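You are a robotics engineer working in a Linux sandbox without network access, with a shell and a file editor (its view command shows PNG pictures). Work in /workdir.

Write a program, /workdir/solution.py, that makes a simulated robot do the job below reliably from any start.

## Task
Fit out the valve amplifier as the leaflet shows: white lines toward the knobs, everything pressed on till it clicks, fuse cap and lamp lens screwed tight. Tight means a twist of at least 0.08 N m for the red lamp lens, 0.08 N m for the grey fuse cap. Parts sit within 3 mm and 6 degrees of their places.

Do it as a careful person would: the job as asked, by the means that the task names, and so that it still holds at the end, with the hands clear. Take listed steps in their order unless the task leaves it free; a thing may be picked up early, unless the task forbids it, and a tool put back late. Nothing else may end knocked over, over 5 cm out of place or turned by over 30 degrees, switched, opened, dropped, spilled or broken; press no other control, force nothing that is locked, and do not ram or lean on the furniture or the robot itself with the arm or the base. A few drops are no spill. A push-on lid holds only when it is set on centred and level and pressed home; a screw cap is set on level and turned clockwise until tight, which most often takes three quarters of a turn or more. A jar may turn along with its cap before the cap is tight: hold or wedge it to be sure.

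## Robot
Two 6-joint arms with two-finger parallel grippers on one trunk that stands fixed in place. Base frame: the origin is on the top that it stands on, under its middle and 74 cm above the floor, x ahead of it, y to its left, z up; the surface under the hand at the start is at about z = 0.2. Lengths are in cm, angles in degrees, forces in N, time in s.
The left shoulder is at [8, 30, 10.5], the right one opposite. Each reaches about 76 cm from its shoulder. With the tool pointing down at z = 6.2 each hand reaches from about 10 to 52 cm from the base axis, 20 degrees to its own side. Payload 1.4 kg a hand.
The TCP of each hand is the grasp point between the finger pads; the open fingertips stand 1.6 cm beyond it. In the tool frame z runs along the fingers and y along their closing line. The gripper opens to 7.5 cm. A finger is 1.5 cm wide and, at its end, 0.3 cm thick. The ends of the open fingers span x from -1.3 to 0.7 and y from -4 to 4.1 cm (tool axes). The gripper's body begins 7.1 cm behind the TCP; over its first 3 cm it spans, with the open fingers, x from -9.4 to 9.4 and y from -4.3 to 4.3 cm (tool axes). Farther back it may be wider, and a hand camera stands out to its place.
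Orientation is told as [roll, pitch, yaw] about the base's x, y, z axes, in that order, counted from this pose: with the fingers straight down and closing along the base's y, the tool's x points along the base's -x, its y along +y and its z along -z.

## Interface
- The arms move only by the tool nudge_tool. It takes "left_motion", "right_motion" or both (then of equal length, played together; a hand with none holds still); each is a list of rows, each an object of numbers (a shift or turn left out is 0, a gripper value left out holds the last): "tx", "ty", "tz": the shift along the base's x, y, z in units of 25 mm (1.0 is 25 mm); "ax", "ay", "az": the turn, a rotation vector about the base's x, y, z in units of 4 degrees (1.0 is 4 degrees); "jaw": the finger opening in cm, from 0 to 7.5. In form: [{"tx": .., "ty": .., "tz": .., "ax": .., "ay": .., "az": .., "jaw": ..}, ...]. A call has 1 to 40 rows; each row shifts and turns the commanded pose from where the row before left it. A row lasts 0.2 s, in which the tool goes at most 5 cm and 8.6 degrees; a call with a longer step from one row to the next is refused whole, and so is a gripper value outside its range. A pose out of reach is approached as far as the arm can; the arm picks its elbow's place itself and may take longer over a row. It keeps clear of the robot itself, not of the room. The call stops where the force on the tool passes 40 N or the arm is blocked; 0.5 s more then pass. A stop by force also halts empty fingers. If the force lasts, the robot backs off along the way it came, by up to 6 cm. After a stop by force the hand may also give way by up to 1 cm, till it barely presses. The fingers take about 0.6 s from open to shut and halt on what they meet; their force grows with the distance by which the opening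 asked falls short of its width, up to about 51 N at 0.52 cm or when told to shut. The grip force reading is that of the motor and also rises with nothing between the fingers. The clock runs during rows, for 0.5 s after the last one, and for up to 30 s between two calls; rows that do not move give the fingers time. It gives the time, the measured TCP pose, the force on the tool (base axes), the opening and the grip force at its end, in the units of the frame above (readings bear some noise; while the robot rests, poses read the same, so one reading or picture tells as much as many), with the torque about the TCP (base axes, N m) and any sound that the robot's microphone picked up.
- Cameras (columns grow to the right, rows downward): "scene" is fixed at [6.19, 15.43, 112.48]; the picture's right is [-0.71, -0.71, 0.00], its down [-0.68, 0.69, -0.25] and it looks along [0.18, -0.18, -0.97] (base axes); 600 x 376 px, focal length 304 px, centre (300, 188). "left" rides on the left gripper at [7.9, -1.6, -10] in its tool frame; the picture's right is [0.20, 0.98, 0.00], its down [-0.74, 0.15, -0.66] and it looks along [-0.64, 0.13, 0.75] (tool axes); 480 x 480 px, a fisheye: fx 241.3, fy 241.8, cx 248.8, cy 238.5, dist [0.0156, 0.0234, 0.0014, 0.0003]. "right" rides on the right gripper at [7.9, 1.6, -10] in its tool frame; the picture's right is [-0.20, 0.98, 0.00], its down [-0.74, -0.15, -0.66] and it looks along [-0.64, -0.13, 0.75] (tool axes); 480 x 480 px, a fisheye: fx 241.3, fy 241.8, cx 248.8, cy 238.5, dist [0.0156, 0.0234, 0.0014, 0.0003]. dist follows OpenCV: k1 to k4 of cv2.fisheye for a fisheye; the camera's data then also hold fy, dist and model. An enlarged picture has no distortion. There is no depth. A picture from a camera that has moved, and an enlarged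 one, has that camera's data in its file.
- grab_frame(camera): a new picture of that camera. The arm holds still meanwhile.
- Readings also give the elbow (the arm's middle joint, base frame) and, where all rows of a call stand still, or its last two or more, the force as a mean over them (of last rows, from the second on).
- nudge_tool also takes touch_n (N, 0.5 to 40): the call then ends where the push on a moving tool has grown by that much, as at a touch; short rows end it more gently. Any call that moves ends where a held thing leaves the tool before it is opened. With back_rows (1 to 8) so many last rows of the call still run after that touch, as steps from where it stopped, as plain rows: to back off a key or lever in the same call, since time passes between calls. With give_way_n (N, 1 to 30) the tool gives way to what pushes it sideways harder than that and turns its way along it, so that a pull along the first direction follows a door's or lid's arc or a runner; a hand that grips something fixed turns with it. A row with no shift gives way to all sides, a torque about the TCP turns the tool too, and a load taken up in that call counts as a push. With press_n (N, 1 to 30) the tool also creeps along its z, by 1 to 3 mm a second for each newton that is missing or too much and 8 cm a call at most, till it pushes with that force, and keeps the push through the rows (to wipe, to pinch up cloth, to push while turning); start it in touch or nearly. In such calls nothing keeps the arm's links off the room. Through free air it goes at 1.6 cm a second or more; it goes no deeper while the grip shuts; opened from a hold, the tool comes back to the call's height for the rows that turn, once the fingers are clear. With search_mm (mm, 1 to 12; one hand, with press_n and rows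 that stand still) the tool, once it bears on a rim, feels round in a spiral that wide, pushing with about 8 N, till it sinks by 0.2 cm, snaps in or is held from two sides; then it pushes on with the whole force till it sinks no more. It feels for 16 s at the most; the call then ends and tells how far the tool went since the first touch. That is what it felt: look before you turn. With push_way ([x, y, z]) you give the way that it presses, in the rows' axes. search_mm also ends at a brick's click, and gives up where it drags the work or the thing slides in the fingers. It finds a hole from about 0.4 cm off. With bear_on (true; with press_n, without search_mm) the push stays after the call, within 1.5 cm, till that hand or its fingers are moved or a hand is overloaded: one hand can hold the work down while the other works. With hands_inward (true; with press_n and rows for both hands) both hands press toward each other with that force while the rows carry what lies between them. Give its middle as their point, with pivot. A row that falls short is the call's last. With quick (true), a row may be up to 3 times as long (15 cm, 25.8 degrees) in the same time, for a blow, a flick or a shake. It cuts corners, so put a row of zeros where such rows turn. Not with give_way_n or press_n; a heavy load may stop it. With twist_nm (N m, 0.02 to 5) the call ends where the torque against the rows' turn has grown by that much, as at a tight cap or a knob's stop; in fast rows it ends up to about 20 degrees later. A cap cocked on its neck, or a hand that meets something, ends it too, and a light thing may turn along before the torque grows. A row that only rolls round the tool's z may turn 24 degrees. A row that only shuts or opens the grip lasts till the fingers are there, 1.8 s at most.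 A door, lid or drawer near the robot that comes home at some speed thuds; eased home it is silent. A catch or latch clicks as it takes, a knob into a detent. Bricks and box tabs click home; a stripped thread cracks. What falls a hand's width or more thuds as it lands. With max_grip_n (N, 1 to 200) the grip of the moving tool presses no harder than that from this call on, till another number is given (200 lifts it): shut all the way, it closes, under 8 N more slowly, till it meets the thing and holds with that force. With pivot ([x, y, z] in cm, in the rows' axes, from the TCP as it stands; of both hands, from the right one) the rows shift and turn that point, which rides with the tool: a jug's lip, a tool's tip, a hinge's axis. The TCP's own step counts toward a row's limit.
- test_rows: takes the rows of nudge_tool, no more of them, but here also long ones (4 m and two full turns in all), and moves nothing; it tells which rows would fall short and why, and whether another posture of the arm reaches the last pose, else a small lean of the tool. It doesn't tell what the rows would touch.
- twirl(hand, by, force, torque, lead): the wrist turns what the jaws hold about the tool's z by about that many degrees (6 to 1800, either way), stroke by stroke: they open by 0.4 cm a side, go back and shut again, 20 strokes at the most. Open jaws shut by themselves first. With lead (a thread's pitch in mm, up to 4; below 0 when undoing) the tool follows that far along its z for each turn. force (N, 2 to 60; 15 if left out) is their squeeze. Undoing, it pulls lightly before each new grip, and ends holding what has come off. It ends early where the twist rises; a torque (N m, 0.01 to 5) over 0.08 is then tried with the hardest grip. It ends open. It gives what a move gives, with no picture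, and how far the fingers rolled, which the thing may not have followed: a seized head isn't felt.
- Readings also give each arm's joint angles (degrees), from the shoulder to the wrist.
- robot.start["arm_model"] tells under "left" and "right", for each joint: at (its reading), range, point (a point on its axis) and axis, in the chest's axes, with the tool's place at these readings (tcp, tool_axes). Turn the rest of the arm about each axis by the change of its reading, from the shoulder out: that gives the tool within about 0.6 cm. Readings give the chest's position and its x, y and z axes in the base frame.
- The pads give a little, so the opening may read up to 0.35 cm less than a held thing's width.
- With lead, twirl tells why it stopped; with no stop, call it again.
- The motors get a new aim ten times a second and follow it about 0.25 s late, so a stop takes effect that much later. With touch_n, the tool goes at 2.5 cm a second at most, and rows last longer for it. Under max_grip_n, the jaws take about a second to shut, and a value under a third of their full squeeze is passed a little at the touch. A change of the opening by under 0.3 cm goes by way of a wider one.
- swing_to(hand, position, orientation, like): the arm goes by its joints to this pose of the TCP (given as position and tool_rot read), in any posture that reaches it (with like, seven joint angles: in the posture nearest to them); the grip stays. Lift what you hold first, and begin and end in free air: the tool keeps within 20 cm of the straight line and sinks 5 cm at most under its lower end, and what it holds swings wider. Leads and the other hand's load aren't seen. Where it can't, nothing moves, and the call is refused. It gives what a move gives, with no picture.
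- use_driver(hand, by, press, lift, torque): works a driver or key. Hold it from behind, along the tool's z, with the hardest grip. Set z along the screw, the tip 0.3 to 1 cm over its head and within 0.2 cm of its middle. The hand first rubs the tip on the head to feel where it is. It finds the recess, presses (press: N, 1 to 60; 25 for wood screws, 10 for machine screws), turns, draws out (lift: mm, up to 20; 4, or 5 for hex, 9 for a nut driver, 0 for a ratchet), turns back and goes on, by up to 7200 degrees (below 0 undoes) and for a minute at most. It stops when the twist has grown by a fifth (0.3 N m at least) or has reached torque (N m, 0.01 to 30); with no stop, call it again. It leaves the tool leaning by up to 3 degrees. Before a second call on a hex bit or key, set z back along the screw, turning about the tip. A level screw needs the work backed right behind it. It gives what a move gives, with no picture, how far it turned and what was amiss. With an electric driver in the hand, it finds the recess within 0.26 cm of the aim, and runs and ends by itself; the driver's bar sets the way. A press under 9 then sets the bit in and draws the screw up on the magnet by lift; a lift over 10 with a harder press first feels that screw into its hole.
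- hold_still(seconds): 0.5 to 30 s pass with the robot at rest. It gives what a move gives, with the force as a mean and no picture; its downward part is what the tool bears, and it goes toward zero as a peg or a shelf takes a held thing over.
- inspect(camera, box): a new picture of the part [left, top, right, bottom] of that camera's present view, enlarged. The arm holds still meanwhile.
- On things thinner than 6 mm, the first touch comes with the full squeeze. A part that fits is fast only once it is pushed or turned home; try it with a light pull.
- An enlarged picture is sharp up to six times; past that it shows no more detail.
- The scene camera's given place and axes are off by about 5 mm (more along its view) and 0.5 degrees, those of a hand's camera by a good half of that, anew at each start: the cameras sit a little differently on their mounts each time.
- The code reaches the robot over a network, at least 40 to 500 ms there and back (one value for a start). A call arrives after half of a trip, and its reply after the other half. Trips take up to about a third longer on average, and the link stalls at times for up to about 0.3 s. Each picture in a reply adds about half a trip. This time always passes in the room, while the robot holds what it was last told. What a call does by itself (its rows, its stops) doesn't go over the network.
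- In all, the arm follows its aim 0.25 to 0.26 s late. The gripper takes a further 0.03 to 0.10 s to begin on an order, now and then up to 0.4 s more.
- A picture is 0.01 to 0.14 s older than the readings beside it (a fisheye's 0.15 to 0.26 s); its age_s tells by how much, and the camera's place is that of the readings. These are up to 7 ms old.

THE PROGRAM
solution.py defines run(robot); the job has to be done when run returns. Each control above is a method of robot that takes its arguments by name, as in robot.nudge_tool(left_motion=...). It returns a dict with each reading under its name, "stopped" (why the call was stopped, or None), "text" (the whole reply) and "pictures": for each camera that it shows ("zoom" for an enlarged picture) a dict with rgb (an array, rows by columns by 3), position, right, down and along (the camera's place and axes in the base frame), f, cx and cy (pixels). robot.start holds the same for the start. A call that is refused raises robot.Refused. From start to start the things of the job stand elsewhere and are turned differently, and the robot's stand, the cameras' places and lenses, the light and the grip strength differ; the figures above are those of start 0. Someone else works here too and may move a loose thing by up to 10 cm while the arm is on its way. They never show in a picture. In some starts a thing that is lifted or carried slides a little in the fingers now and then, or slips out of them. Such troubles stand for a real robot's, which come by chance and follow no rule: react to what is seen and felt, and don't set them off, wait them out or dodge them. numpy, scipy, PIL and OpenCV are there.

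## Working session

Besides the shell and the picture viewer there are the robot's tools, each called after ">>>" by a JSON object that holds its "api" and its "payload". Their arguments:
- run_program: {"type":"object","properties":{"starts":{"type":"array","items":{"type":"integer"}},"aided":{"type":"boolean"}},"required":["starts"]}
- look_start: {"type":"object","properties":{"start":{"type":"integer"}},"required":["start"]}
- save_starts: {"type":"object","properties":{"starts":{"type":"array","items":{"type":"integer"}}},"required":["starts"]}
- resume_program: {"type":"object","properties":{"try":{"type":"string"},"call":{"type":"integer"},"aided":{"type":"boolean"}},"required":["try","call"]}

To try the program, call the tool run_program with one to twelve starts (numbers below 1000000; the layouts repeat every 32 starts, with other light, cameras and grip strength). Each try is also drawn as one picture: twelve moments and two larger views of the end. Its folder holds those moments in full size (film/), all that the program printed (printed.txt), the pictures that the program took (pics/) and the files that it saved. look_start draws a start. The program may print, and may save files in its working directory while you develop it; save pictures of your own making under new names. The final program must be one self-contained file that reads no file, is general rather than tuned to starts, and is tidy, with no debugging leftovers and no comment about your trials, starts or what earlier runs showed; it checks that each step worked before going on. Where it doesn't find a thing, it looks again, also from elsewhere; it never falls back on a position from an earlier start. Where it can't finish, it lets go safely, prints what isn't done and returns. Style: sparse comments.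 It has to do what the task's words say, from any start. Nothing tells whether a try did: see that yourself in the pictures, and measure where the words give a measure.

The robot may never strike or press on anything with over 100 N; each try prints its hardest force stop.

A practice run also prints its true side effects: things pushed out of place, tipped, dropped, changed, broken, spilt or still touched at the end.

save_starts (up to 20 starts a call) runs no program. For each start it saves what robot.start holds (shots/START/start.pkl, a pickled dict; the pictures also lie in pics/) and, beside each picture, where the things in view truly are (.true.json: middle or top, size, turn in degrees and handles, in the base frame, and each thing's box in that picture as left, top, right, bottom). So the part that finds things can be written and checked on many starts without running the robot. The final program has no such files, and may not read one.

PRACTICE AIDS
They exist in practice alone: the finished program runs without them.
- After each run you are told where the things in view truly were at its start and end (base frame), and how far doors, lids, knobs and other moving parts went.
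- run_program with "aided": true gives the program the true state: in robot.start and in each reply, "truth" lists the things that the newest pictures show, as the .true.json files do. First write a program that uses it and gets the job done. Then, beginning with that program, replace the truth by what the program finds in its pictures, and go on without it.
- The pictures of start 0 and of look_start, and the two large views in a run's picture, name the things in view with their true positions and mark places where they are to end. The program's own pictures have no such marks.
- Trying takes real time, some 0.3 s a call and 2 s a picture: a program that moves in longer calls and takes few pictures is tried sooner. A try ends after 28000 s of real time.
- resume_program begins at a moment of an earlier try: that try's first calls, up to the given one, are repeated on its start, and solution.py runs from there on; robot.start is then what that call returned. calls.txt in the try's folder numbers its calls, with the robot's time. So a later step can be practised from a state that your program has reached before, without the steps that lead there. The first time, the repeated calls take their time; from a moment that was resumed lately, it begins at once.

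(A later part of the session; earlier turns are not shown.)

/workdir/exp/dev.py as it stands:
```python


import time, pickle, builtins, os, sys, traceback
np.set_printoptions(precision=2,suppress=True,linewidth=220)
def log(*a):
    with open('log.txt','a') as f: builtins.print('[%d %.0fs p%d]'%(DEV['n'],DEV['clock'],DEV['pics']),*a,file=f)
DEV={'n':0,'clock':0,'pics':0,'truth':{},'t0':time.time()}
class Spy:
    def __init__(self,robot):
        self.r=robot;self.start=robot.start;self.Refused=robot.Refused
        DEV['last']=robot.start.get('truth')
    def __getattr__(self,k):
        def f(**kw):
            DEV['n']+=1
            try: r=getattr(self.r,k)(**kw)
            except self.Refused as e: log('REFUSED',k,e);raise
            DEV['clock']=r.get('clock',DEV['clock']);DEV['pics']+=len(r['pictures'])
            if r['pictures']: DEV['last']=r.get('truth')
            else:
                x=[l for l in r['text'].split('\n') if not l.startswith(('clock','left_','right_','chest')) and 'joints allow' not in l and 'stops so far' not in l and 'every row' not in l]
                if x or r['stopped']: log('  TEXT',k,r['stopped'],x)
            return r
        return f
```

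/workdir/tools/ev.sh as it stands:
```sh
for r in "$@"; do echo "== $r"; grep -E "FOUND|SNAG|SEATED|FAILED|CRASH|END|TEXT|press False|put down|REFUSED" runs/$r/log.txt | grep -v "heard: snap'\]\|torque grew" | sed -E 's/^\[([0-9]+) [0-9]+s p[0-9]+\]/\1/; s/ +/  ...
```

>>> {"api": "run_program", "payload": {"starts": [128,132,133,137,139,141,145,146,149,154,159,131], "aided": true}}

```text
start 128: the program ran to its end; ended at 1792 s after 1074 calls; force stops 0; side effects: none; picture: runs/034_start128/film.png
truly, at the start (base frame, cm): blue can capacitor middle [38.2, 21.9, 5.0], turned -84.0 degrees; blue can capacitor middle [51.7, 32.7, 4.5], turned 86.0 degrees; small red valve middle [6.1, 15.2, 3.9], turned -58.0 degrees; small red valve middle [51.8, 17.1, 3.9], turned 12.0 degrees; screening can middle [30.7, -36.5, 4.4], turned -101.0 degrees; screening can middle [33.2, -43.3, 4.4], turned 143.0 degrees; big brown valve middle [39.1, 29.9, 2.1], turned 94.0 degrees; big brown valve middle [55.9, 23.9, 2.0], turned 92.0 degrees; tall black valve middle [44.6, 15.5, 5.6], turned -106.0 degrees; grey fuse cap middle [47.2, -32.2, 1.3], turned -137.0 degrees; red lamp lens middle [19.3, -16.1, 1.0], turned -24.0 degrees; big cream knob middle [40.5, -40.6, 1.2], turned 43.0 degrees; small black knob middle [23.6, -28.0, 1.2], turned -17.0 degrees; small black knob middle [41.6, -31.0, 1.2], turned 4.0 degrees; clamp bridge middle [39.0, 39.5, 0.6], turned -93.0 degrees; white disc clamp middle [32.0, 37.0, 1.0], turned 90.0 degrees
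truly, at the end (base frame, cm): white cartridge fuse middle [28.1, -19.7, 7.9], turned 49.0 degrees; blue can capacitor middle [42.8, -4.5, 10.8], turned -90.0 degrees; blue can capacitor middle [42.8, -10.5, 10.8], turned -90.0 degrees; small red valve middle [35.8, 5.1, 10.3], turned -91.0 degrees; screening can middle [35.8, -0.9, 10.5], turned -31.0 degrees; screening can middle [35.8, 5.1, 10.5], turned -137.0 degrees; big brown valve middle [35.8, -7.3, 12.2], turned -90.0 degrees; big brown valve middle [35.8, -13.9, 12.2], turned -92.0 degrees; tall black valve middle [35.8, -20.1, 11.4], turned -89.0 degrees; grey fuse cap middle [28.2, -19.7, 8.8], turned -150.0 degrees; red lamp lens middle [28.2, -13.7, 7.3], turned 65.0 degrees; big cream knob middle [28.2, 4.3, 7.6], turned 83.0 degrees; small black knob middle [28.2, -7.5, 7.6], turned 122.0 degrees; small black knob middle [28.2, -1.9, 7.6], turned 42.0 degrees; blue plug middle [10.7, -54.7, 0.8], turned 90.0 degrees; black plug middle [10.7, -51.3, 0.8], turned 90.0 degrees

start 132: the program ran to its end; ended at 1934 s after 1015 calls; force stops 0; side effects: none; picture: runs/034_start132/film.png
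truly, at the start (base frame, cm): blue can capacitor middle [12.4, 10.8, 4.5], turned -63.0 degrees; blue can capacitor middle [12.7, 21.2, 4.5], turned -131.0 degrees; small red valve middle [17.8, 15.1, 3.9], turned -90.0 degrees; small red valve middle [16.9, -0.4, 3.9], turned -11.0 degrees; screening can middle [41.2, -53.0, 4.3], turned 178.0 degrees; screening can middle [20.5, -42.3, 4.4], turned 85.0 degrees; big brown valve middle [33.4, 22.9, 2.0], turned -87.0 degrees; big brown valve middle [38.2, 10.5, 6.4], turned -99.0 degrees; tall black valve middle [55.0, 21.0, 1.6], turned -70.0 degrees; grey fuse cap middle [16.1, -11.0, 1.2], turned 98.0 degrees; red lamp lens middle [46.9, -52.3, 1.0], turned 71.0 degrees; big cream knob middle [29.9, -34.0, 1.2], turned 164.0 degrees; small black knob middle [41.6, -33.9, 1.2], turned 5.0 degrees; small black knob middle [49.4, -28.3, 1.2], turned -63.0 degrees; clamp bridge middle [39.0, 34.5, 0.6], turned -93.0 degrees; front bezel middle [46.0, 34.5, 1.6], turned -88.0 degrees
truly, at the end (base frame, cm): white cartridge fuse middle [28.1, -24.7, 7.9], turned 59.0 degrees; blue can capacitor middle [42.8, -9.5, 10.8], turned -88.0 degrees; blue can capacitor middle [42.8, -15.5, 10.8], turned -90.0 degrees; small red valve middle [35.8, -5.9, 10.3], turned -90.0 degrees; small red valve middle [35.8, 0.1, 10.3], turned -90.0 degrees; screening can middle [35.8, 0.1, 10.5], turned -102.0 degrees; screening can middle [35.8, -5.9, 10.5], turned -155.0 degrees; big brown valve middle [35.8, -18.9, 12.2], turned -90.0 degrees; big brown valve middle [35.8, -12.3, 12.2], turned -90.0 degrees; tall black valve middle [35.8, -25.1, 11.4], turned -91.0 degrees; grey fuse cap middle [28.2, -24.7, 8.8], turned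 116.0 degrees; red lamp lens middle [28.2, -18.7, 7.3], turned -167.0 degrees; big cream knob middle [28.2, -0.7, 7.6], turned -65.0 degrees; small black knob middle [28.2, -6.9, 7.6], turned 107.0 degrees; small black knob middle [28.2, -12.5, 7.6], turned -61.0 degrees; blue plug middle [10.7, -59.7, 0.8], turned 90.0 degrees

start 133: the program ran to its end; ended at 1640 s after 921 calls; force stops 0; side effects: none; picture: runs/034_start133/film.png
truly, at the start (base frame, cm): white cartridge fuse middle [25.4, 25.5, 1.8], turned 90.0 degrees; blue can capacitor middle [33.3, 42.9, 1.9], turned 176.0 degrees; blue can capacitor middle [17.7, -2.1, 4.5], turned -45.0 degrees; small red valve middle [15.8, 9.9, 3.9], turned 29.0 degrees; small red valve middle [9.8, 14.3, 3.9], turned 24.0 degrees; screening can middle [57.4, -25.0, 4.3], turned 87.0 degrees; screening can middle [9.3, -10.2, 4.3], turned -156.0 degrees; big brown valve middle [50.5, 37.1, 2.0], turned -122.0 degrees; big brown valve middle [44.0, 46.2, 2.1], turned 158.0 degrees; tall black valve middle [27.3, 40.3, 1.8], turned -48.0 degrees; grey fuse cap middle [22.6, -22.9, 1.3], turned 72.0 degrees; red lamp lens middle [34.6, -32.0, 1.1], turned 145.0 degrees; big cream knob middle [40.6, -24.8, 1.2], turned -44.0 degrees; small black knob middle [11.4, -15.5, 1.0], turned 176.0 degrees; small black knob middle [32.0, -20.3, 1.2], turned 74.0 degrees; white gear middle [25.0, 49.5, 0.9], turned 90.0 degrees
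truly, at the end (base frame, cm): white cartridge fuse middle [28.2, -9.6, 7.9], turned 1.0 degrees; blue can capacitor middle [42.8, -0.5, 10.8], turned -90.0 degrees; blue can capacitor middle [42.8, 5.5, 10.8], turned -90.0 degrees; small red valve middle [35.8, 15.1, 10.3], turned -89.0 degrees; small red valve middle [35.8, 9.1, 10.3], turned -90.0 degrees; screening can middle [35.8, 9.1, 10.5], turned 116.0 degrees; screening can middle [35.8, 15.1, 10.5], turned -94.0 degrees; big brown valve middle [35.8, 2.7, 12.2], turned -91.0 degrees; big brown valve middle [35.8, -3.9, 12.2], turned -87.0 degrees; tall black valve middle [35.8, -10.1, 11.4], turned -89.0 degrees; grey fuse cap middle [28.2, -9.7, 8.8], turned 80.0 degrees; red lamp lens middle [28.2, -3.7, 7.3], turned -114.0 degrees; big cream knob middle [28.2, 14.3, 7.6], turned 7.0 degrees; small black knob middle [28.2, 2.5, 7.6], turned -164.0 degrees; small black knob middle [28.2, 8.1, 7.6], turned 126.0 degrees; test supply middle [25.0, -62.8, 3.0], turned -90.0 degrees

start 137: the program ran to its end; ended at 2007 s after 1018 calls; force stops 0; side effects: none; picture: runs/034_start137/film.png
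truly, at the start (base frame, cm): blue can capacitor middle [12.2, 0.6, 4.5], turned -13.0 degrees; blue can capacitor middle [31.8, 0.5, 5.0], turned -72.0 degrees; small red valve middle [25.6, 7.0, 4.5], turned -135.0 degrees; small red valve middle [11.0, -5.6, 3.9], turned 107.0 degrees; screening can middle [17.1, -32.7, 4.3], turned 0.0 degrees; screening can middle [40.5, -63.5, 4.3], turned -122.0 degrees; big brown valve middle [38.4, 12.4, 2.0], turned 102.0 degrees; big brown valve middle [59.9, 11.0, 2.0], turned -2.0 degrees; tall black valve middle [15.4, -21.6, 1.6], turned -160.0 degrees; grey fuse cap middle [41.0, -53.0, 1.3], turned 88.0 degrees; red lamp lens middle [27.0, -53.4, 1.1], turned -167.0 degrees; big cream knob middle [34.0, -50.7, 1.2], turned -144.0 degrees; small black knob middle [43.9, -48.2, 1.2], turned -143.0 degrees; small black knob middle [38.5, -43.9, 1.2], turned 168.0 degrees; black test lead middle [20.1, -64.5, 0.4]; clamp bridge middle [39.0, 24.5, 0.6], turned -93.0 degrees
truly, at the end (base frame, cm): white cartridge fuse middle [28.1, -35.0, 7.9], turned 49.0 degrees; blue can capacitor middle [42.9, -26.0, 10.8], turned -90.0 degrees; blue can capacitor middle [43.0, -20.0, 10.8], turned -91.0 degrees; small red valve middle [36.2, -10.3, 10.3], turned -91.0 degrees; small red valve middle [36.1, -16.3, 10.3], turned -92.0 degrees; screening can middle [36.1, -16.3, 10.5], turned 41.0 degrees; screening can middle [36.2, -10.3, 10.6], turned -30.0 degrees; big brown valve middle [36.0, -22.7, 12.2], turned -91.0 degrees; big brown valve middle [35.9, -29.3, 12.2], turned -91.0 degrees; tall black valve middle [35.8, -35.5, 11.4], turned -93.0 degrees; grey fuse cap middle [28.2, -35.0, 8.8], turned 91.0 degrees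; red lamp lens middle [28.3, -29.0, 7.3], turned -49.0 degrees; big cream knob middle [28.5, -11.0, 7.6], turned -96.0 degrees; small black knob middle [28.4, -22.8, 7.6], turned -64.0 degrees; small black knob middle [28.4, -17.2, 7.6], turned 129.0 degrees; black plug middle [10.7, -62.7, 0.8], turned 90.0 degrees

start 139: the program ran to its end; ended at 1750 s after 1024 calls; force stops 0; side effects: none; picture: runs/034_start139/film.png
truly, at the start (base frame, cm): blue can capacitor middle [20.6, 19.6, 4.6], turned 89.0 degrees; blue can capacitor middle [17.3, -7.3, 4.5], turned -130.0 degrees; small red valve middle [35.7, 29.3, 4.1], turned 5.0 degrees; small red valve middle [54.8, 22.8, 3.9], turned -71.0 degrees; screening can middle [14.6, -28.0, 4.3], turned 64.0 degrees; screening can middle [41.9, -40.8, 4.4], turned 133.0 degrees; big brown valve middle [43.6, 27.8, 2.0], turned 89.0 degrees; big brown valve middle [15.4, 28.4, 2.0], turned -12.0 degrees; tall black valve middle [9.5, 12.6, 1.6], turned 128.0 degrees; grey fuse cap middle [40.2, -32.8, 1.3], turned -48.0 degrees; red lamp lens middle [34.1, -41.8, 1.1], turned -45.0 degrees; big cream knob middle [34.3, -27.4, 1.2], turned 174.0 degrees; small black knob middle [32.9, -34.7, 1.2], turned 5.0 degrees; clamp bridge middle [39.0, 39.5, 0.6], turned -93.0 degrees; white disc clamp middle [32.0, 37.0, 1.0], turned 90.0 degrees; front bezel middle [46.0, 39.5, 1.6], turned -88.0 degrees
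truly, at the end (base frame, cm): white cartridge fuse middle [28.2, -19.7, 7.9], turned 47.0 degrees; blue can capacitor middle [42.8, -4.5, 10.8], turned -90.0 degrees; blue can capacitor middle [42.8, -10.5, 10.8], turned -90.0 degrees; small red valve middle [35.8, 5.1, 10.3], turned -91.0 degrees; small red valve middle [35.8, -0.9, 10.3], turned -91.0 degrees; screening can middle [35.8, -0.9, 10.5], turned 93.0 degrees; screening can middle [35.8, 5.1, 10.5], turned -158.0 degrees; big brown valve middle [35.8, -7.3, 12.2], turned -91.0 degrees; big brown valve middle [35.8, -13.9, 12.2], turned -90.0 degrees; tall black valve middle [35.8, -20.1, 11.4], turned -90.0 degrees; grey fuse cap middle [28.2, -19.7, 8.8], turned -41.0 degrees; red lamp lens middle [28.2, -13.7, 7.3], turned 68.0 degrees; big cream knob middle [28.2, 4.3, 7.6], turned 155.0 degrees; small black knob middle [28.2, -7.5, 7.6], turned 161.0 degrees; small black knob middle [28.2, -1.9, 7.6], turned 34.0 degrees; blue plug middle [10.7, -58.3, 0.8], turned 90.0 degrees

start 141: the program ran to its end; ended at 1708 s after 1114 calls; force stops 0; side effects: none; picture: runs/034_start141/film.png
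truly, at the start (base frame, cm): blue can capacitor middle [11.7, 8.1, 4.5], turned 120.0 degrees; blue can capacitor middle [31.8, 0.5, 5.0], turned -72.0 degrees; small red valve middle [42.7, 14.1, 1.6], turned 165.0 degrees; small red valve middle [38.0, 15.3, 1.7], turned -159.0 degrees; screening can middle [35.3, -63.2, 4.4], turned 175.0 degrees; screening can middle [40.5, -42.3, 4.4], turned 77.0 degrees; big brown valve middle [50.4, 14.6, 2.0], turned -71.0 degrees; big brown valve middle [54.5, 3.7, 2.0], turned -105.0 degrees; tall black valve middle [44.6, 0.5, 5.6], turned -106.0 degrees; grey fuse cap middle [38.4, -50.6, 1.3], turned -46.0 degrees; red lamp lens middle [26.7, -48.7, 1.1], turned 112.0 degrees; big cream knob middle [17.5, -37.1, 1.0], turned 107.0 degrees; small black knob middle [49.8, -60.0, 1.0], turned 103.0 degrees; small black knob middle [18.3, -51.4, 1.0], turned 176.0 degrees; clamp bridge middle [38.0, 25.9, 0.6], turned -89.0 degrees; front bezel middle [46.0, 24.5, 1.6], turned -88.0 degrees
truly, at the end (base frame, cm): white cartridge fuse middle [28.1, -34.7, 7.9], turned 55.0 degrees; blue can capacitor middle [42.8, -19.6, 10.8], turned -91.0 degrees; blue can capacitor middle [42.8, -25.6, 10.8], turned -90.0 degrees; small red valve middle [35.8, -16.0, 10.3], turned -90.0 degrees; small red valve middle [35.8, -10.0, 10.3], turned -91.0 degrees; screening can middle [35.8, -10.0, 10.5], turned -104.0 degrees; screening can middle [35.8, -16.0, 10.5], turned 58.0 degrees; big brown valve middle [35.8, -22.4, 12.2], turned -91.0 degrees; big brown valve middle [35.8, -29.0, 12.2], turned -90.0 degrees; tall black valve middle [35.8, -35.2, 11.4], turned -89.0 degrees; grey fuse cap middle [28.2, -34.7, 8.8],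 turned -45.0 degrees; red lamp lens middle [28.2, -28.7, 7.3], turned -136.0 degrees; big cream knob middle [28.2, -10.7, 7.6], turned -51.0 degrees; small black knob middle [28.2, -22.5, 7.6], turned 132.0 degrees; small black knob middle [28.2, -16.9, 7.6], turned -84.0 degrees; black plug middle [10.7, -62.7, 0.8], turned 90.0 degrees

start 145: the program ran to its end; ended at 1130 s after 702 calls; force stops 0; side effects: amp out2 is still touched; picture: runs/034_start145/film.png
truly, at the start (base frame, cm): white cartridge fuse middle [25.4, 15.5, 1.8], turned 90.0 degrees; blue can capacitor middle [46.6, 30.6, 1.9], turned 35.0 degrees; blue can capacitor middle [16.6, 20.5, 4.5], turned 63.0 degrees; small red valve middle [31.8, 30.5, 4.1], turned 120.0 degrees; small red valve middle [14.2, -5.4, 3.9], turned -78.0 degrees; screening can middle [22.4, -43.3, 4.4], turned 85.0 degrees; screening can middle [51.4, -34.5, 4.4], turned 91.0 degrees; big brown valve middle [44.7, 22.0, 6.4], turned -80.0 degrees; big brown valve middle [12.9, 9.3, 2.0], turned 48.0 degrees; tall black valve middle [44.6, 15.5, 5.6], turned -106.0 degrees; grey fuse cap middle [49.6, -41.7, 1.3], turned 110.0 degrees; red lamp lens middle [19.2, -34.7, 1.0], turned -36.0 degrees; big cream knob middle [30.0, -36.6, 1.2], turned -109.0 degrees; small black knob middle [32.3, -29.0, 1.2], turned -71.0 degrees; small black knob middle [15.4, -13.2, 1.0], turned 122.0 degrees; clamp bridge middle [38.9, 38.3, 0.6], turned -99.0 degrees
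truly, at the end (base frame, cm): white cartridge fuse middle [25.4, 15.5, 1.8], turned 90.0 degrees; blue can capacitor middle [40.2, 10.7, 1.9], turned 91.0 degrees; blue can capacitor middle [42.8, -4.5, 10.8], turned -91.0 degrees; small red valve middle [35.8, 5.1, 10.3], turned -89.0 degrees; screening can middle [35.8, 5.1, 10.5], turned -155.0 degrees; screening can middle [35.8, -0.9, 10.5], turned 81.0 degrees; big brown valve middle [35.8, -7.3, 12.2], turned -92.0 degrees; big brown valve middle [15.0, 58.4, 28.1], turned 129.0 degrees; tall black valve middle [44.6, 15.5, 5.6], turned -106.0 degrees; grey fuse cap middle [49.6, -41.7, 1.3], turned 110.0 degrees; red lamp lens middle [19.2, -34.7, 1.0], turned -36.0 degrees; big cream knob middle [30.0, -36.6, 1.2], turned -109.0 degrees; small black knob middle [32.3, -29.0, 1.2], turned -71.0 degrees; small black knob middle [15.4, -13.2, 1.0], turned 122.0 degrees; blue plug middle [10.7, -58.3, 0.8], turned 90.0 degrees; green plug middle [10.7, -61.7, 0.8], turned 90.0 degrees
While clearing away: dev cap

start 146: the program ran to its end; ended at 2380 s after 1206 calls; force stops 0; side effects: none; picture: runs/034_start146/film.png
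truly, at the start (base frame, cm): white cartridge fuse middle [25.4, 20.5, 1.8], turned 90.0 degrees; blue can capacitor middle [11.9, 13.1, 4.5], turned -140.0 degrees; blue can capacitor middle [31.2, 34.9, 1.9], turned -164.0 degrees; small red valve middle [18.5, 0.1, 3.9], turned -23.0 degrees; small red valve middle [11.4, 19.6, 3.9], turned -174.0 degrees; screening can middle [28.6, -25.7, 4.4], turned 128.0 degrees; screening can middle [46.8, -29.0, 4.4], turned 42.0 degrees; big brown valve middle [55.2, 25.9, 2.0], turned 119.0 degrees; big brown valve middle [40.5, 34.9, 2.1], turned 98.0 degrees; tall black valve middle [53.2, 32.3, 1.6], turned -11.0 degrees; grey fuse cap middle [31.5, -42.5, 1.3], turned -38.0 degrees; big cream knob middle [50.0, -36.4, 1.2], turned -135.0 degrees; small black knob middle [37.3, -22.4, 1.2], turned 93.0 degrees; small black knob middle [40.3, -27.2, 1.2], turned 131.0 degrees; clamp bridge middle [39.0, 44.5, 0.6], turned -93.0 degrees; white disc clamp middle [32.0, 43.3, 1.0], turned 88.0 degrees
truly, at the end (base frame, cm): white cartridge fuse middle [28.2, -14.7, 7.9], turned 47.0 degrees; blue can capacitor middle [42.8, 0.5, 10.8], turned -90.0 degrees; blue can capacitor middle [42.8, -5.5, 10.8], turned -91.0 degrees; small red valve middle [35.8, 10.1, 10.3], turned -91.0 degrees; small red valve middle [35.8, 4.1, 10.3], turned -90.0 degrees; screening can middle [35.8, 10.1, 10.5], turned -152.0 degrees; screening can middle [35.8, 4.1, 10.5], turned 121.0 degrees; big brown valve middle [35.8, -8.9, 12.2], turned -90.0 degrees; big brown valve middle [35.8, -2.3, 12.2], turned -90.0 degrees; tall black valve middle [35.8, -15.1, 11.4], turned -90.0 degrees; grey fuse cap middle [28.2, -14.7, 8.8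], turned 25.0 degrees; red lamp lens middle [28.2, -8.7, 7.3], turned -84.0 degrees; big cream knob middle [28.2, 9.3, 7.6], turned -97.0 degrees; small black knob middle [28.2, -2.5, 7.6], turned 114.0 degrees; small black knob middle [28.2, 3.1, 7.6], turned 149.0 degrees; amplifier board jig middle [12.0, -77.0, 2.7], turned -90.0 degrees

start 149: the program ran to its end; ended at 2029 s after 1080 calls; force stops 0; side effects: none; picture: runs/034_start149/film.png
truly, at the start (base frame, cm): blue can capacitor middle [17.9, 26.5, 4.5], turned -140.0 degrees; blue can capacitor middle [62.3, 28.2, 4.5], turned 90.0 degrees; small red valve middle [15.2, 11.5, 1.5], turned -93.0 degrees; small red valve middle [7.0, 9.1, 1.5], turned -11.0 degrees; screening can middle [15.0, -23.5, 4.3], turned -78.0 degrees; screening can middle [33.6, -31.0, 4.4], turned -155.0 degrees; big brown valve middle [44.6, 21.9, 6.4], turned -78.0 degrees; big brown valve middle [52.6, 19.4, 2.3], turned 120.0 degrees; tall black valve middle [15.3, 3.6, 1.6], turned 14.0 degrees; grey fuse cap middle [20.2, -15.7, 1.3], turned -118.0 degrees; red lamp lens middle [25.6, -32.2, 1.1], turned 62.0 degrees; big cream knob middle [43.6, -35.0, 1.2], turned -31.0 degrees; small black knob middle [22.0, -37.8, 1.2], turned -103.0 degrees; small black knob middle [26.3, -26.7, 1.2], turned 94.0 degrees; clamp bridge middle [39.0, 39.5, 0.6], turned -93.0 degrees; white disc clamp middle [32.0, 37.0, 1.0], turned 90.0 degrees
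truly, at the end (base frame, cm): white cartridge fuse middle [28.2, -19.7, 7.9], turned 52.0 degrees; blue can capacitor middle [42.8, -10.5, 10.8], turned -90.0 degrees; blue can capacitor middle [42.8, -4.5, 10.8], turned -90.0 degrees; small red valve middle [35.8, 5.1, 10.3], turned -90.0 degrees; small red valve middle [35.8, -0.9, 10.3], turned -89.0 degrees; screening can middle [35.8, -0.9, 10.5], turned 2.0 degrees; screening can middle [35.8, 5.1, 10.5], turned -84.0 degrees; big brown valve middle [35.8, -7.3, 12.2], turned -91.0 degrees; big brown valve middle [35.8, -13.9, 12.2], turned -91.0 degrees; tall black valve middle [35.8, -20.1, 11.4], turned -91.0 degrees; grey fuse cap middle [28.2, -19.7, 8.8], turned -111.0 degrees; red lamp lens middle [28.2, -13.7, 7.3], turned -168.0 degrees; big cream knob middle [28.2, 4.3, 7.6], turned 5.0 degrees; small black knob middle [28.2, -1.9, 7.6], turned 58.0 degrees; small black knob middle [28.2, -7.5, 7.6], turned -97.0 degrees; blue plug middle [10.7, -58.3, 0.8], turned 90.0 degrees

start 154: the program ran to its end; ended at 1736 s after 1062 calls; force stops 0; side effects: none; picture: runs/034_start154/film.png
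truly, at the start (base frame, cm): blue can capacitor middle [44.6, 10.6, 5.0], turned -42.0 degrees; blue can capacitor middle [14.9, -17.3, 4.5], turned 21.0 degrees; small red valve middle [11.3, -4.4, 3.9], turned 47.0 degrees; small red valve middle [9.7, 12.3, 1.5], turned 17.0 degrees; screening can middle [43.2, -52.8, 4.3], turned 19.0 degrees; screening can middle [28.2, -41.6, 4.4], turned 172.0 degrees; big brown valve middle [53.9, 21.8, 2.0], turned -34.0 degrees; big brown valve middle [51.0, 25.6, 2.0], turned -38.0 degrees; tall black valve middle [35.0, 24.5, 1.8], turned 34.0 degrees; grey fuse cap middle [23.3, -33.1, 1.3], turned -156.0 degrees; red lamp lens middle [42.0, -43.7, 1.1], turned -133.0 degrees; big cream knob middle [38.0, -33.3, 1.2], turned 66.0 degrees; small black knob middle [31.8, -36.0, 1.2], turned 30.0 degrees; small black knob middle [46.9, -41.1, 1.2], turned -118.0 degrees; clamp bridge middle [39.0, 34.5, 0.6], turned -93.0 degrees; front bezel middle [46.0, 34.5, 1.6], turned -88.0 degrees
truly, at the end (base frame, cm): white cartridge fuse middle [28.2, -24.7, 7.9], turned 33.0 degrees; blue can capacitor middle [42.8, -9.5, 10.8], turned -90.0 degrees; blue can capacitor middle [42.8, -15.5, 10.8], turned -90.0 degrees; small red valve middle [35.8, 0.1, 10.3], turned -90.0 degrees; small red valve middle [35.8, -5.9, 10.3], turned -90.0 degrees; screening can middle [35.8, 0.1, 10.5], turned 89.0 degrees; screening can middle [35.8, -5.9, 10.5], turned -99.0 degrees; big brown valve middle [35.8, -12.3, 12.2], turned -91.0 degrees; big brown valve middle [35.8, -18.9, 12.2], turned -90.0 degrees; tall black valve middle [35.8, -25.1, 11.4], turned -91.0 degrees; grey fuse cap middle [28.2, -24.7, 8.8], turned -99.0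 degrees; red lamp lens middle [28.2, -18.7, 7.3], turned -23.0 degrees; big cream knob middle [28.2, -0.7, 7.6], turned 37.0 degrees; small black knob middle [28.2, -12.5, 7.6], turned 132.0 degrees; small black knob middle [28.2, -6.9, 7.6], turned -69.0 degrees; blue plug middle [10.7, -63.3, 0.8], turned 90.0 degrees

start 159: the program ran to its end; ended at 470 s after 273 calls; force stops 4, the hardest at 67 N; side effects: amp pre1 is still touched; picture: runs/034_start159/film.png
truly, at the start (base frame, cm): blue can capacitor middle [19.4, 11.0, 4.5], turned -43.0 degrees; blue can capacitor middle [17.6, -4.4, 4.5], turned -98.0 degrees; small red valve middle [6.8, 20.9, 5.0], turned -84.0 degrees; small red valve middle [55.0, 18.8, 1.5], turned 91.0 degrees; screening can middle [45.3, -36.1, 4.4], turned -63.0 degrees; screening can middle [35.4, -42.4, 4.4], turned 47.0 degrees; big brown valve middle [34.8, 24.8, 2.1], turned 80.0 degrees; big brown valve middle [38.2, 10.5, 6.4], turned -99.0 degrees; tall black valve middle [4.4, 11.8, 1.6], turned -70.0 degrees; grey fuse cap middle [14.5, -24.9, 1.2], turned -42.0 degrees; red lamp lens middle [45.7, -51.0, 1.0], turned 57.0 degrees; big cream knob middle [42.9, -44.0, 1.2], turned -78.0 degrees; small black knob middle [29.4, -40.1, 1.2], turned -132.0 degrees; small black knob middle [29.3, -33.0, 1.2], turned 107.0 degrees; clamp bridge middle [39.0, 34.5, 0.6], turned -93.0 degrees; front bezel middle [46.0, 34.5, 1.6], turned -88.0 degrees
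truly, at the end (base frame, cm): white cartridge fuse middle [25.4, 10.5, 1.8], turned 90.0 degrees; blue can capacitor middle [42.8, -9.5, 10.8], turned -90.0 degrees; blue can capacitor middle [42.8, -15.5, 10.8], turned -90.0 degrees; small red valve middle [8.2, 21.2, 5.0], turned -84.0 degrees; small red valve middle [55.0, 18.8, 1.5], turned 91.0 degrees; screening can middle [45.3, -36.1, 4.4], turned -63.0 degrees; screening can middle [35.4, -42.4, 4.4], turned 47.0 degrees; big brown valve middle [34.8, 24.8, 2.1], turned 80.0 degrees; big brown valve middle [38.2, 10.5, 6.4], turned -99.0 degrees; tall black valve middle [4.4, 11.8, 1.6], turned -70.0 degrees; grey fuse cap middle [14.5, -24.9, 1.2], turned -42.0 degrees; red lamp lens middle [45.7, -51.0, 1.0], turned 57.0 degrees; big cream knob middle [42.9, -44.0, 1.2], turned -78.0 degrees; small black knob middle [29.4, -40.1, 1.2], turned -132.0 degrees; small black knob middle [29.3, -33.0, 1.2], turned 107.0 degrees; yellow gear middle [25.0, 28.2, 0.9], turned 90.0 degrees
While clearing away: dev cap
While clearing away: the right arm was stopped on its way
While clearing away: the right arm was stopped on its way
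While clearing away: the right arm was stopped on its way

start 131: the program ran to its end; ended at 1694 s after 1065 calls; force stops 0; side effects: none; picture: runs/034_start131/film.png
truly, at the start (base frame, cm): blue can capacitor middle [38.2, 16.9, 5.0], turned -84.0 degrees; blue can capacitor middle [39.3, 24.6, 4.6], turned 31.0 degrees; small red valve middle [33.0, 24.9, 4.1], turned 31.0 degrees; small red valve middle [15.0, 15.5, 3.9], turned -95.0 degrees; screening can middle [13.1, -38.0, 4.3], turned -66.0 degrees; screening can middle [49.8, -40.5, 4.4], turned 7.0 degrees; big brown valve middle [58.9, 20.8, 2.0], turned 83.0 degrees; big brown valve middle [13.0, 6.6, 2.0], turned -4.0 degrees; tall black valve middle [53.3, 12.3, 1.7], turned 97.0 degrees; grey fuse cap middle [43.9, -39.4, 1.3], turned 149.0 degrees; red lamp lens middle [14.8, -27.9, 1.0], turned 11.0 degrees; big cream knob middle [44.3, -56.0, 1.0], turned -157.0 degrees; small black knob middle [10.5, -12.6, 1.0], turned 26.0 degrees; small black knob middle [35.0, -41.2, 1.2], turned 84.0 degrees; black test lead middle [20.1, -54.5, 0.4]; clamp bridge middle [39.0, 34.5, 0.6], turned -93.0 degrees
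truly, at the end (base frame, cm): white cartridge fuse middle [28.2, -24.7, 7.9], turned 42.0 degrees; blue can capacitor middle [42.8, -9.5, 10.8], turned -90.0 degrees; blue can capacitor middle [42.8, -15.5, 10.8], turned -90.0 degrees; small red valve middle [35.8, 0.1, 10.3], turned -90.0 degrees; small red valve middle [35.8, -5.9, 10.3], turned -90.0 degrees; screening can middle [35.8, -5.9, 10.5], turned 65.0 degrees; screening can middle [35.8, 0.1, 10.5], turned 58.0 degrees; big brown valve middle [35.8, -18.9, 12.2], turned -91.0 degrees; big brown valve middle [35.8, -12.3, 12.2], turned -90.0 degrees; tall black valve middle [35.8, -25.1, 11.4], turned -90.0 degrees; grey fuse cap middle [28.2, -24.7, 8.8], turned 161.0 degrees; red lamp lens middle [28.2, -18.7, 7.3], turned -54.0 degrees; big cream knob middle [28.2, -0.7, 7.6], turned -97.0 degrees; small black knob middle [28.2, -12.5, 7.6], turned 53.0 degrees; small black knob middle [28.2, -6.9, 7.6], turned 133.0 degrees; blue plug middle [10.7, -59.7, 0.8], turned 90.0 degrees
```

```bash
cd /workdir; N=16 W=190 sh tools/ev.sh 034_start145 034_start159; N=8 W=150 sh tools/ev.sh 034_start128 034_start13* 034_start141 034_start146 034_start149 034_start154 2>/dev/null | grep -v "put down\|SEATED\|sank\|went since"; for r in 131 132 133 137 139; do N=12 W=150 sh tools/ev.sh 034_start$r | grep -v "put down\|SEATED\|sank\|went since"; done
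```

```text
== 034_start145
1 TEXT swing_to None ['head pan, tilt: [-6.4, 55.1]']
2  None ['head pan, tilt: [-6.4, 55.1]']
3 TEXT swing_to None ['head pan, tilt: [-6.4, 55.1]']
4  None ['head pan, tilt: [-6.4, 55.1]']
8  None ['head pan, tilt: [-6.4, 55.1]']
9  None ['head pan, tilt: [-6.4, 55.1]']
11  None ['head pan, tilt: [-6.4, 55.1]']
12  None ['head pan, tilt: [-6.4, 55.1]']
14  None ['head pan, tilt: [-6.4, 55.1]']
15  None ['head pan, tilt: [-6.4, 55.1]']
17  None ['head pan, tilt: [-6.4, 55.1]']
18  None ['head pan, tilt: [-6.4, 55.1]']
20  None ['head pan, tilt: [-6.4, 55.1]']
21  None ['head pan, tilt: [-6.4, 55.1]']
23  None ['head pan, tilt: [-6.4, 55.1]']
24  None ['head pan, tilt: [-6.4, 55.1]']
== 034_start159
119 FOUND
197  None ["right hand : row 1 (row 1: the arm would meet the robot's body; short by 0.9 cm and 2.0 degrees)"]
201 SNAG the small red valve does not come up @ persist:2350 <lambda>:2578 fit:2359 fetch:2263 pick:2023 lift:2035
205 SNAG the small red valve does not come up @ persist:2350 <lambda>:2578 fit:2361 insert:2178 offer:2131 lift:2035
209  stopped in row 2 (right hand): the arm was blocked
210 SNAG the small red valve does not come up @ persist:2350 <lambda>:2578 fit:2361 insert:2178 offer:2131 lift:2035
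214 SNAG the small red valve does not come up @ persist:2350 <lambda>:2578 fit:2361 insert:2178 offer:2131 lift:2035
218 SNAG the small red valve does not come up @ persist:2350 <lambda>:2578 fit:2361 insert:2178 offer:2131 lift:2035
222 SNAG the small red valve does not come up @ persist:2350 <lambda>:2578 fit:2361 insert:2178 offer:2131 lift:2035
226 SNAG the small red valve does not come up @ persist:2350 <lambda>:2578 fit:2361 insert:2178 offer:2131 lift:2035
230 SNAG the small red valve does not come up @ persist:2350 <lambda>:2578 fit:2361 insert:2178 offer:2131 lift:2035
230 FAILED 2 dev cap
233 SNAG the small red valve does not come up @ persist:2350 set_aside:2402 insert:2178 offer:2131 lift:2035
237 SNAG the small red valve does not come up @ persist:2350 set_aside:2402 insert:2178 offer:2131 lift:2035
241 SNAG the small red valve does not come up @ persist:2350 set_aside:2402 insert:2178 offer:2131 lift:2035
245 SNAG the small red valve does not come up @ persist:2350 set_aside:2402 insert:2178 offer:2131 lift:2035
== 034_start128
112 FOUND f?
129 FOUND
== 034_start13*
runs/034_start131/log.txt:[111 FOUND
runs/034_start131/log.txt:[291 436s p79] TEXT test_rows None ['left hand would fall short: row 5, 6 (row 5: the arm would meet the other arm; short by
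runs/034_start131/log.txt:[291 436s p79] SNAG the left arm would come too near the robot's body @ persist:2350 <lambda>:2578 fit:2359 fetch:2263 pick:
runs/034_start131/log.txt:[295 443s p80] TEXT test_rows None ["right hand would fall short: row 8 (row 8: the arm would meet the robot's body; short b
runs/034_start131/log.txt:[295 443s p80] SNAG the right arm would come too near the robot's body @ persist:2350 <lambda>:2578 fit:2359 fetch:2263 pick
runs/034_start131/log.txt:[297 443s p81] TEXT test_rows None ["right hand would fall short: row 12 (row 12: the arm would meet the robot's body; short
runs/034_start131/log.txt:[297 443s p81] SNAG the right arm would come too near the robot's body @ persist:2350 <lambda>:2578 fit:2359 fetch:2263 pick
runs/034_start131/log.txt:[299 443s p82] TEXT test_rows None ["right hand would fall short: row 8 (row 8: the arm would meet the robot's body; short b
== 034_start141
116 FOUND
== 034_start146
112 FOUND
183 SNAG the red lamp lens is not where it was @ persist:2350 <lambda>:2385 rake:2300
194 FOUND
520 press False dip:6.56 dip:1.64 2:1.66 3:1.61 4:1.60 6:1.59
542 press False dip:6.30 dip:1.45 2:1.44 3:1.41 4:1.41 6:1.37
== 034_start149
120 FOUND B? f?
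147 FOUND B[11.8 23.2 2.4]L-1490.0 ERR[-5.8 -3.7 .1]
== 034_start154
113 FOUND
782  None ["left hand : row 1 (row 1: the arm can't take that pose from this posture; short by 0.0 cm and 4.0 degrees)"]
790  None ["left hand : row 1 (row 1: the arm can't take that pose from this posture; short by 0.0 cm and 4.0 degrees)"]
== 034_start131
111 FOUND
291 TEXT test_rows None ['left hand would fall short: row 5, 6 (row 5: the arm would meet the other arm; short by 0.5 cm and 0.0 degrees; another post
291 SNAG the left arm would come too near the robot's body @ persist:2350 <lambda>:2578 fit:2359 fetch:2263 pick:2011 vet:784
295 TEXT test_rows None ["right hand would fall short: row 8 (row 8: the arm would meet the robot's body; short by 0.7 cm and 1.0 degrees; no clear po
295 SNAG the right arm would come too near the robot's body @ persist:2350 <lambda>:2578 fit:2359 fetch:2263 pick:1999 reach:1600 go:1437 travel:835 v
297 TEXT test_rows None ["right hand would fall short: row 12 (row 12: the arm would meet the robot's body; short by 1.4 cm and 4.0 degrees; no clear 
297 SNAG the right arm would come too near the robot's body @ persist:2350 <lambda>:2578 fit:2359 fetch:2263 pick:1999 reach:1600 go:1437 travel:835 v
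299 TEXT test_rows None ["right hand would fall short: row 8 (row 8: the arm would meet the robot's body; short by 0.7 cm and 1.0 degrees; no clear po
299 SNAG the right arm would come too near the robot's body @ persist:2350 <lambda>:2578 fit:2359 fetch:2263 pick:1999 reach:1600 go:1437 travel:835 v
301 TEXT test_rows None ["right hand would fall short: row 12 (row 12: the arm would meet the robot's body; short by 1.6 cm and 5.0 degrees; no clear 
301 SNAG the right arm would come too near the robot's body @ persist:2350 <lambda>:2578 fit:2359 fetch:2263 pick:1999 reach:1600 go:1437 travel:835 v
303 TEXT test_rows None ["right hand would fall short: row 8 (row 8: the arm would meet the robot's body; short by 0.5 cm and 1.0 degrees; no clear po
== 034_start132
115 FOUND k?
133 FOUND k?
184 FOUND
228 SNAG the small black knob is not where it was @ persist:2350 <lambda>:2385 rake:2300
239 FOUND
827 SNAG the grey fuse cap is not where it was @ persist:2350 <lambda>:2578 fit:2359 fetch:2263 pick:2006
842 FOUND
849 TEXT test_rows None ["right hand would fall short: row 3, 4, 5 (row 3: the arm would meet the robot's body; short by 0.5 cm and 0.0 degrees; anoth
== 034_start133
121 FOUND
188 SNAG the blue capacitor is not where it was @ persist:2350 <lambda>:2578 fit:2359 fetch:2263 pick:2006
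206 FOUND
921 END [] cpu76 real2186
== 034_start137
112 FOUND B[2.7 35.3 2.1]L110.0 ERR[-.7 .4 .1] B[24.4 34.3 2.1]L-920.0 ERR[-.5 .8 .1] T[-19.8 1.7 1.9]L1080.0 ERR[-.2 .8 .3] f?
129 FOUND
329  None ['heard: pop']
== 034_start139
113 FOUND f?
129 FOUND f?
174 FOUND
1024 END [] cpu75 real2383
```

```bash
cd /workdir; grep -l "head pan" runs/*/log.txt; grep -o "head pan, tilt: [^']*" runs/034_start145/log.txt | sort | uniq -c; sed -i "s/'clock','left_','right_','chest'/'clock','left_','right_','chest','head'/" exp/dev.py; grep -v "None \['head pan, tilt: \[-6.4, 55.1\]'\]" runs/034_start145/log.txt | sed "s/'head pan, tilt: \[-6.4, 55.1\]'//" > /tmp/l.txt; cp /tmp/l.txt runs/034_start145/log.txt; N=30 W=190 sh tools/ev.sh 034_start145; awk -F'[[ ]' '$2>=180 && $2<=212' runs/034_start159/log.txt | cut -c1-250
```

```text
runs/034_start145/log.txt
    546 head pan, tilt: [-6.4, 55.1]
== 034_start145
114 FOUND
171 put down C[-17.5 34.1 1.9]L59
200  stopped in row 10 (left hand): it sank and bears again, or is held from two sides
250  stopped in row 8 (right hand): the held thing left the tool
250 SNAG the right arm was stopped on its way @ persist:2350 <lambda>:2578 fit:2361 insert:2178 offer:2132 reach:1600 go:1437 travel:837
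267 FOUND
271 SNAG the blue capacitor is not where it was @ persist:2350 <lambda>:2578 fit:2359 fetch:2262
287 FOUND
291 SNAG the blue capacitor is not where it was @ persist:2350 <lambda>:2578 fit:2359 fetch:2262
305 FOUND
310 SNAG the blue capacitor is not where it was @ persist:2350 <lambda>:2578 fit:2359 fetch:2262
327 FOUND
332 FAILED 1 neither hand can get at the blue capacitor
407  None ['the left tool went since the first touch: [-0.09, -0.21, 0.0]', ]
409 press False dip:1.01 2:1.11 3:1.10 4:1.08 4:1.08
431  None ['the left tool went since the first touch: [-0.11, 0.08, 0.0]', ]
433 press False dip:0.96 2:1.04 3:1.04 4:1.04 4:1.03
453  None ['the left tool went since the first touch: [-0.13, 0.1, 0.01]', ]
455 press False dip:0.94 2:1.05 3:1.06 4:1.02 4:1.02
686 SNAG out of the left arm's reach @ persist:2350 <lambda>:2578 fit:2361 insert:2178 offer:2131 lift:2030 line:845
688 SNAG out of the left arm's reach @ persist:2350 <lambda>:2578 fit:2361 insert:2178 offer:2131 lift:2030 line:845
689 SNAG out of the left arm's reach @ persist:2350 <lambda>:2578 fit:2361 insert:2178 offer:2131 lift:2030 line:845
690 SNAG out of the left arm's reach @ persist:2350 <lambda>:2578 fit:2361 insert:2178 offer:2131 lift:2030 line:845
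691 SNAG out of the left arm's reach @ persist:2350 <lambda>:2578 fit:2361 insert:2178 offer:2131 lift:2030 line:845
692 SNAG out of the left arm's reach @ persist:2350 <lambda>:2578 fit:2361 insert:2178 offer:2131 lift:2030 line:845
693 SNAG out of the left arm's reach @ persist:2350 <lambda>:2578 fit:2361 insert:2178 offer:2131 lift:2030 line:845
694 SNAG out of the left arm's reach @ persist:2350 <lambda>:2578 fit:2361 insert:2178 offer:2131 lift:2030 line:845
694 FAILED 7 dev cap
694 SNAG out of the left arm's reach @ persist:2350 set_aside:2402 insert:2178 offer:2131 lift:2030 line:845
695 SNAG out of the left arm's reach @ persist:2350 set_aside:2402 insert:2178 offer:2131 lift:2030 line:845
[184 338s p58]     check 2 [.00 -.00 .05][.0 -.0 -.0] 0.48 sh [.05 -.03 .44] [.04 -.05 -.00]  ERR[-.0 -.0 .1] tilt0/0 yaw-0
[184 338s p58]   IN C True
[184 338s p58]   SEATED C [-.0 .0 -.0] yaw 0.0 tilt 0 fitted True
[184 338s p58] STEP 2 r cpu30 real621
[184 338s p58]  study r[-27.7 33.9 4.6]
[189 352s p60]     study 2 [.68 -.21 .53][.3 .8 -.0] proof 0.18 (48/47) sh [.02 -.02 .01] [.05 .33 -.02]  ERR[-.1 .0 .1] tilt5/4 yaw174
[189 352s p60]     line True -173.0 unseen 0 yaw1
[189 352s p60]  pick r[-27.0 33.7 5.1] right turn80 tilt55 h5.9 jaw+2.4 cost 7.0
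[192 357s p61]     pick 1 [-.01 .07 -.00][1.0 .1 -.0] proof 0.20 (53/34) sh [.06 .21 -.01]  ERR[-.1 .0 .1] tilt4/4 yaw1
[197 364s p61]   TEXT nudge_tool None ["right hand out of reach, approached as far as the arm can: row 1 (row 1: the arm would meet the robot's body; short by 0.9 cm and 2.0 degrees)"]
[198 365s p61]     home 0 2.1 [.01 .15 .31][.9 -.3 -.1] [86 19 108 0 4 -3]
[198 365s p61]     home 3 2.1 [.01 .15 .31][.9 -.3 -.1] [86 19 108 0 4 -3]
[199 366s p61]   grip 2.74 True
[201 370s p61]  SNAG the small red valve does not come up @ persist:2350 <lambda>:2578 fit:2359 fetch:2263 pick:2023 lift:2035
[202 372s p61]   seat socket 1[1 13]0 turn80 tilt56 h6.2
[205 376s p61]  SNAG the small red valve does not come up @ persist:2350 <lambda>:2578 fit:2361 insert:2178 offer:2131 lift:2035
[206 378s p61]   seat socket 1[1 13]0 turn80 tilt56 h6.2
[209 383s p61]   TEXT nudge_tool stopped in row 2 (right hand): the arm was blocked; the commanded pose is now the measured one ['stopped in row 2 (right hand): the arm was blocked; the commanded pose is now the measured one']
[210 384s p61]  SNAG the small red valve does not come up @ persist:2350 <lambda>:2578 fit:2361 insert:2178 offer:2131 lift:2035
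[211 385s p61]   seat socket 1[1 13]0 turn80 tilt56 h6.2
```

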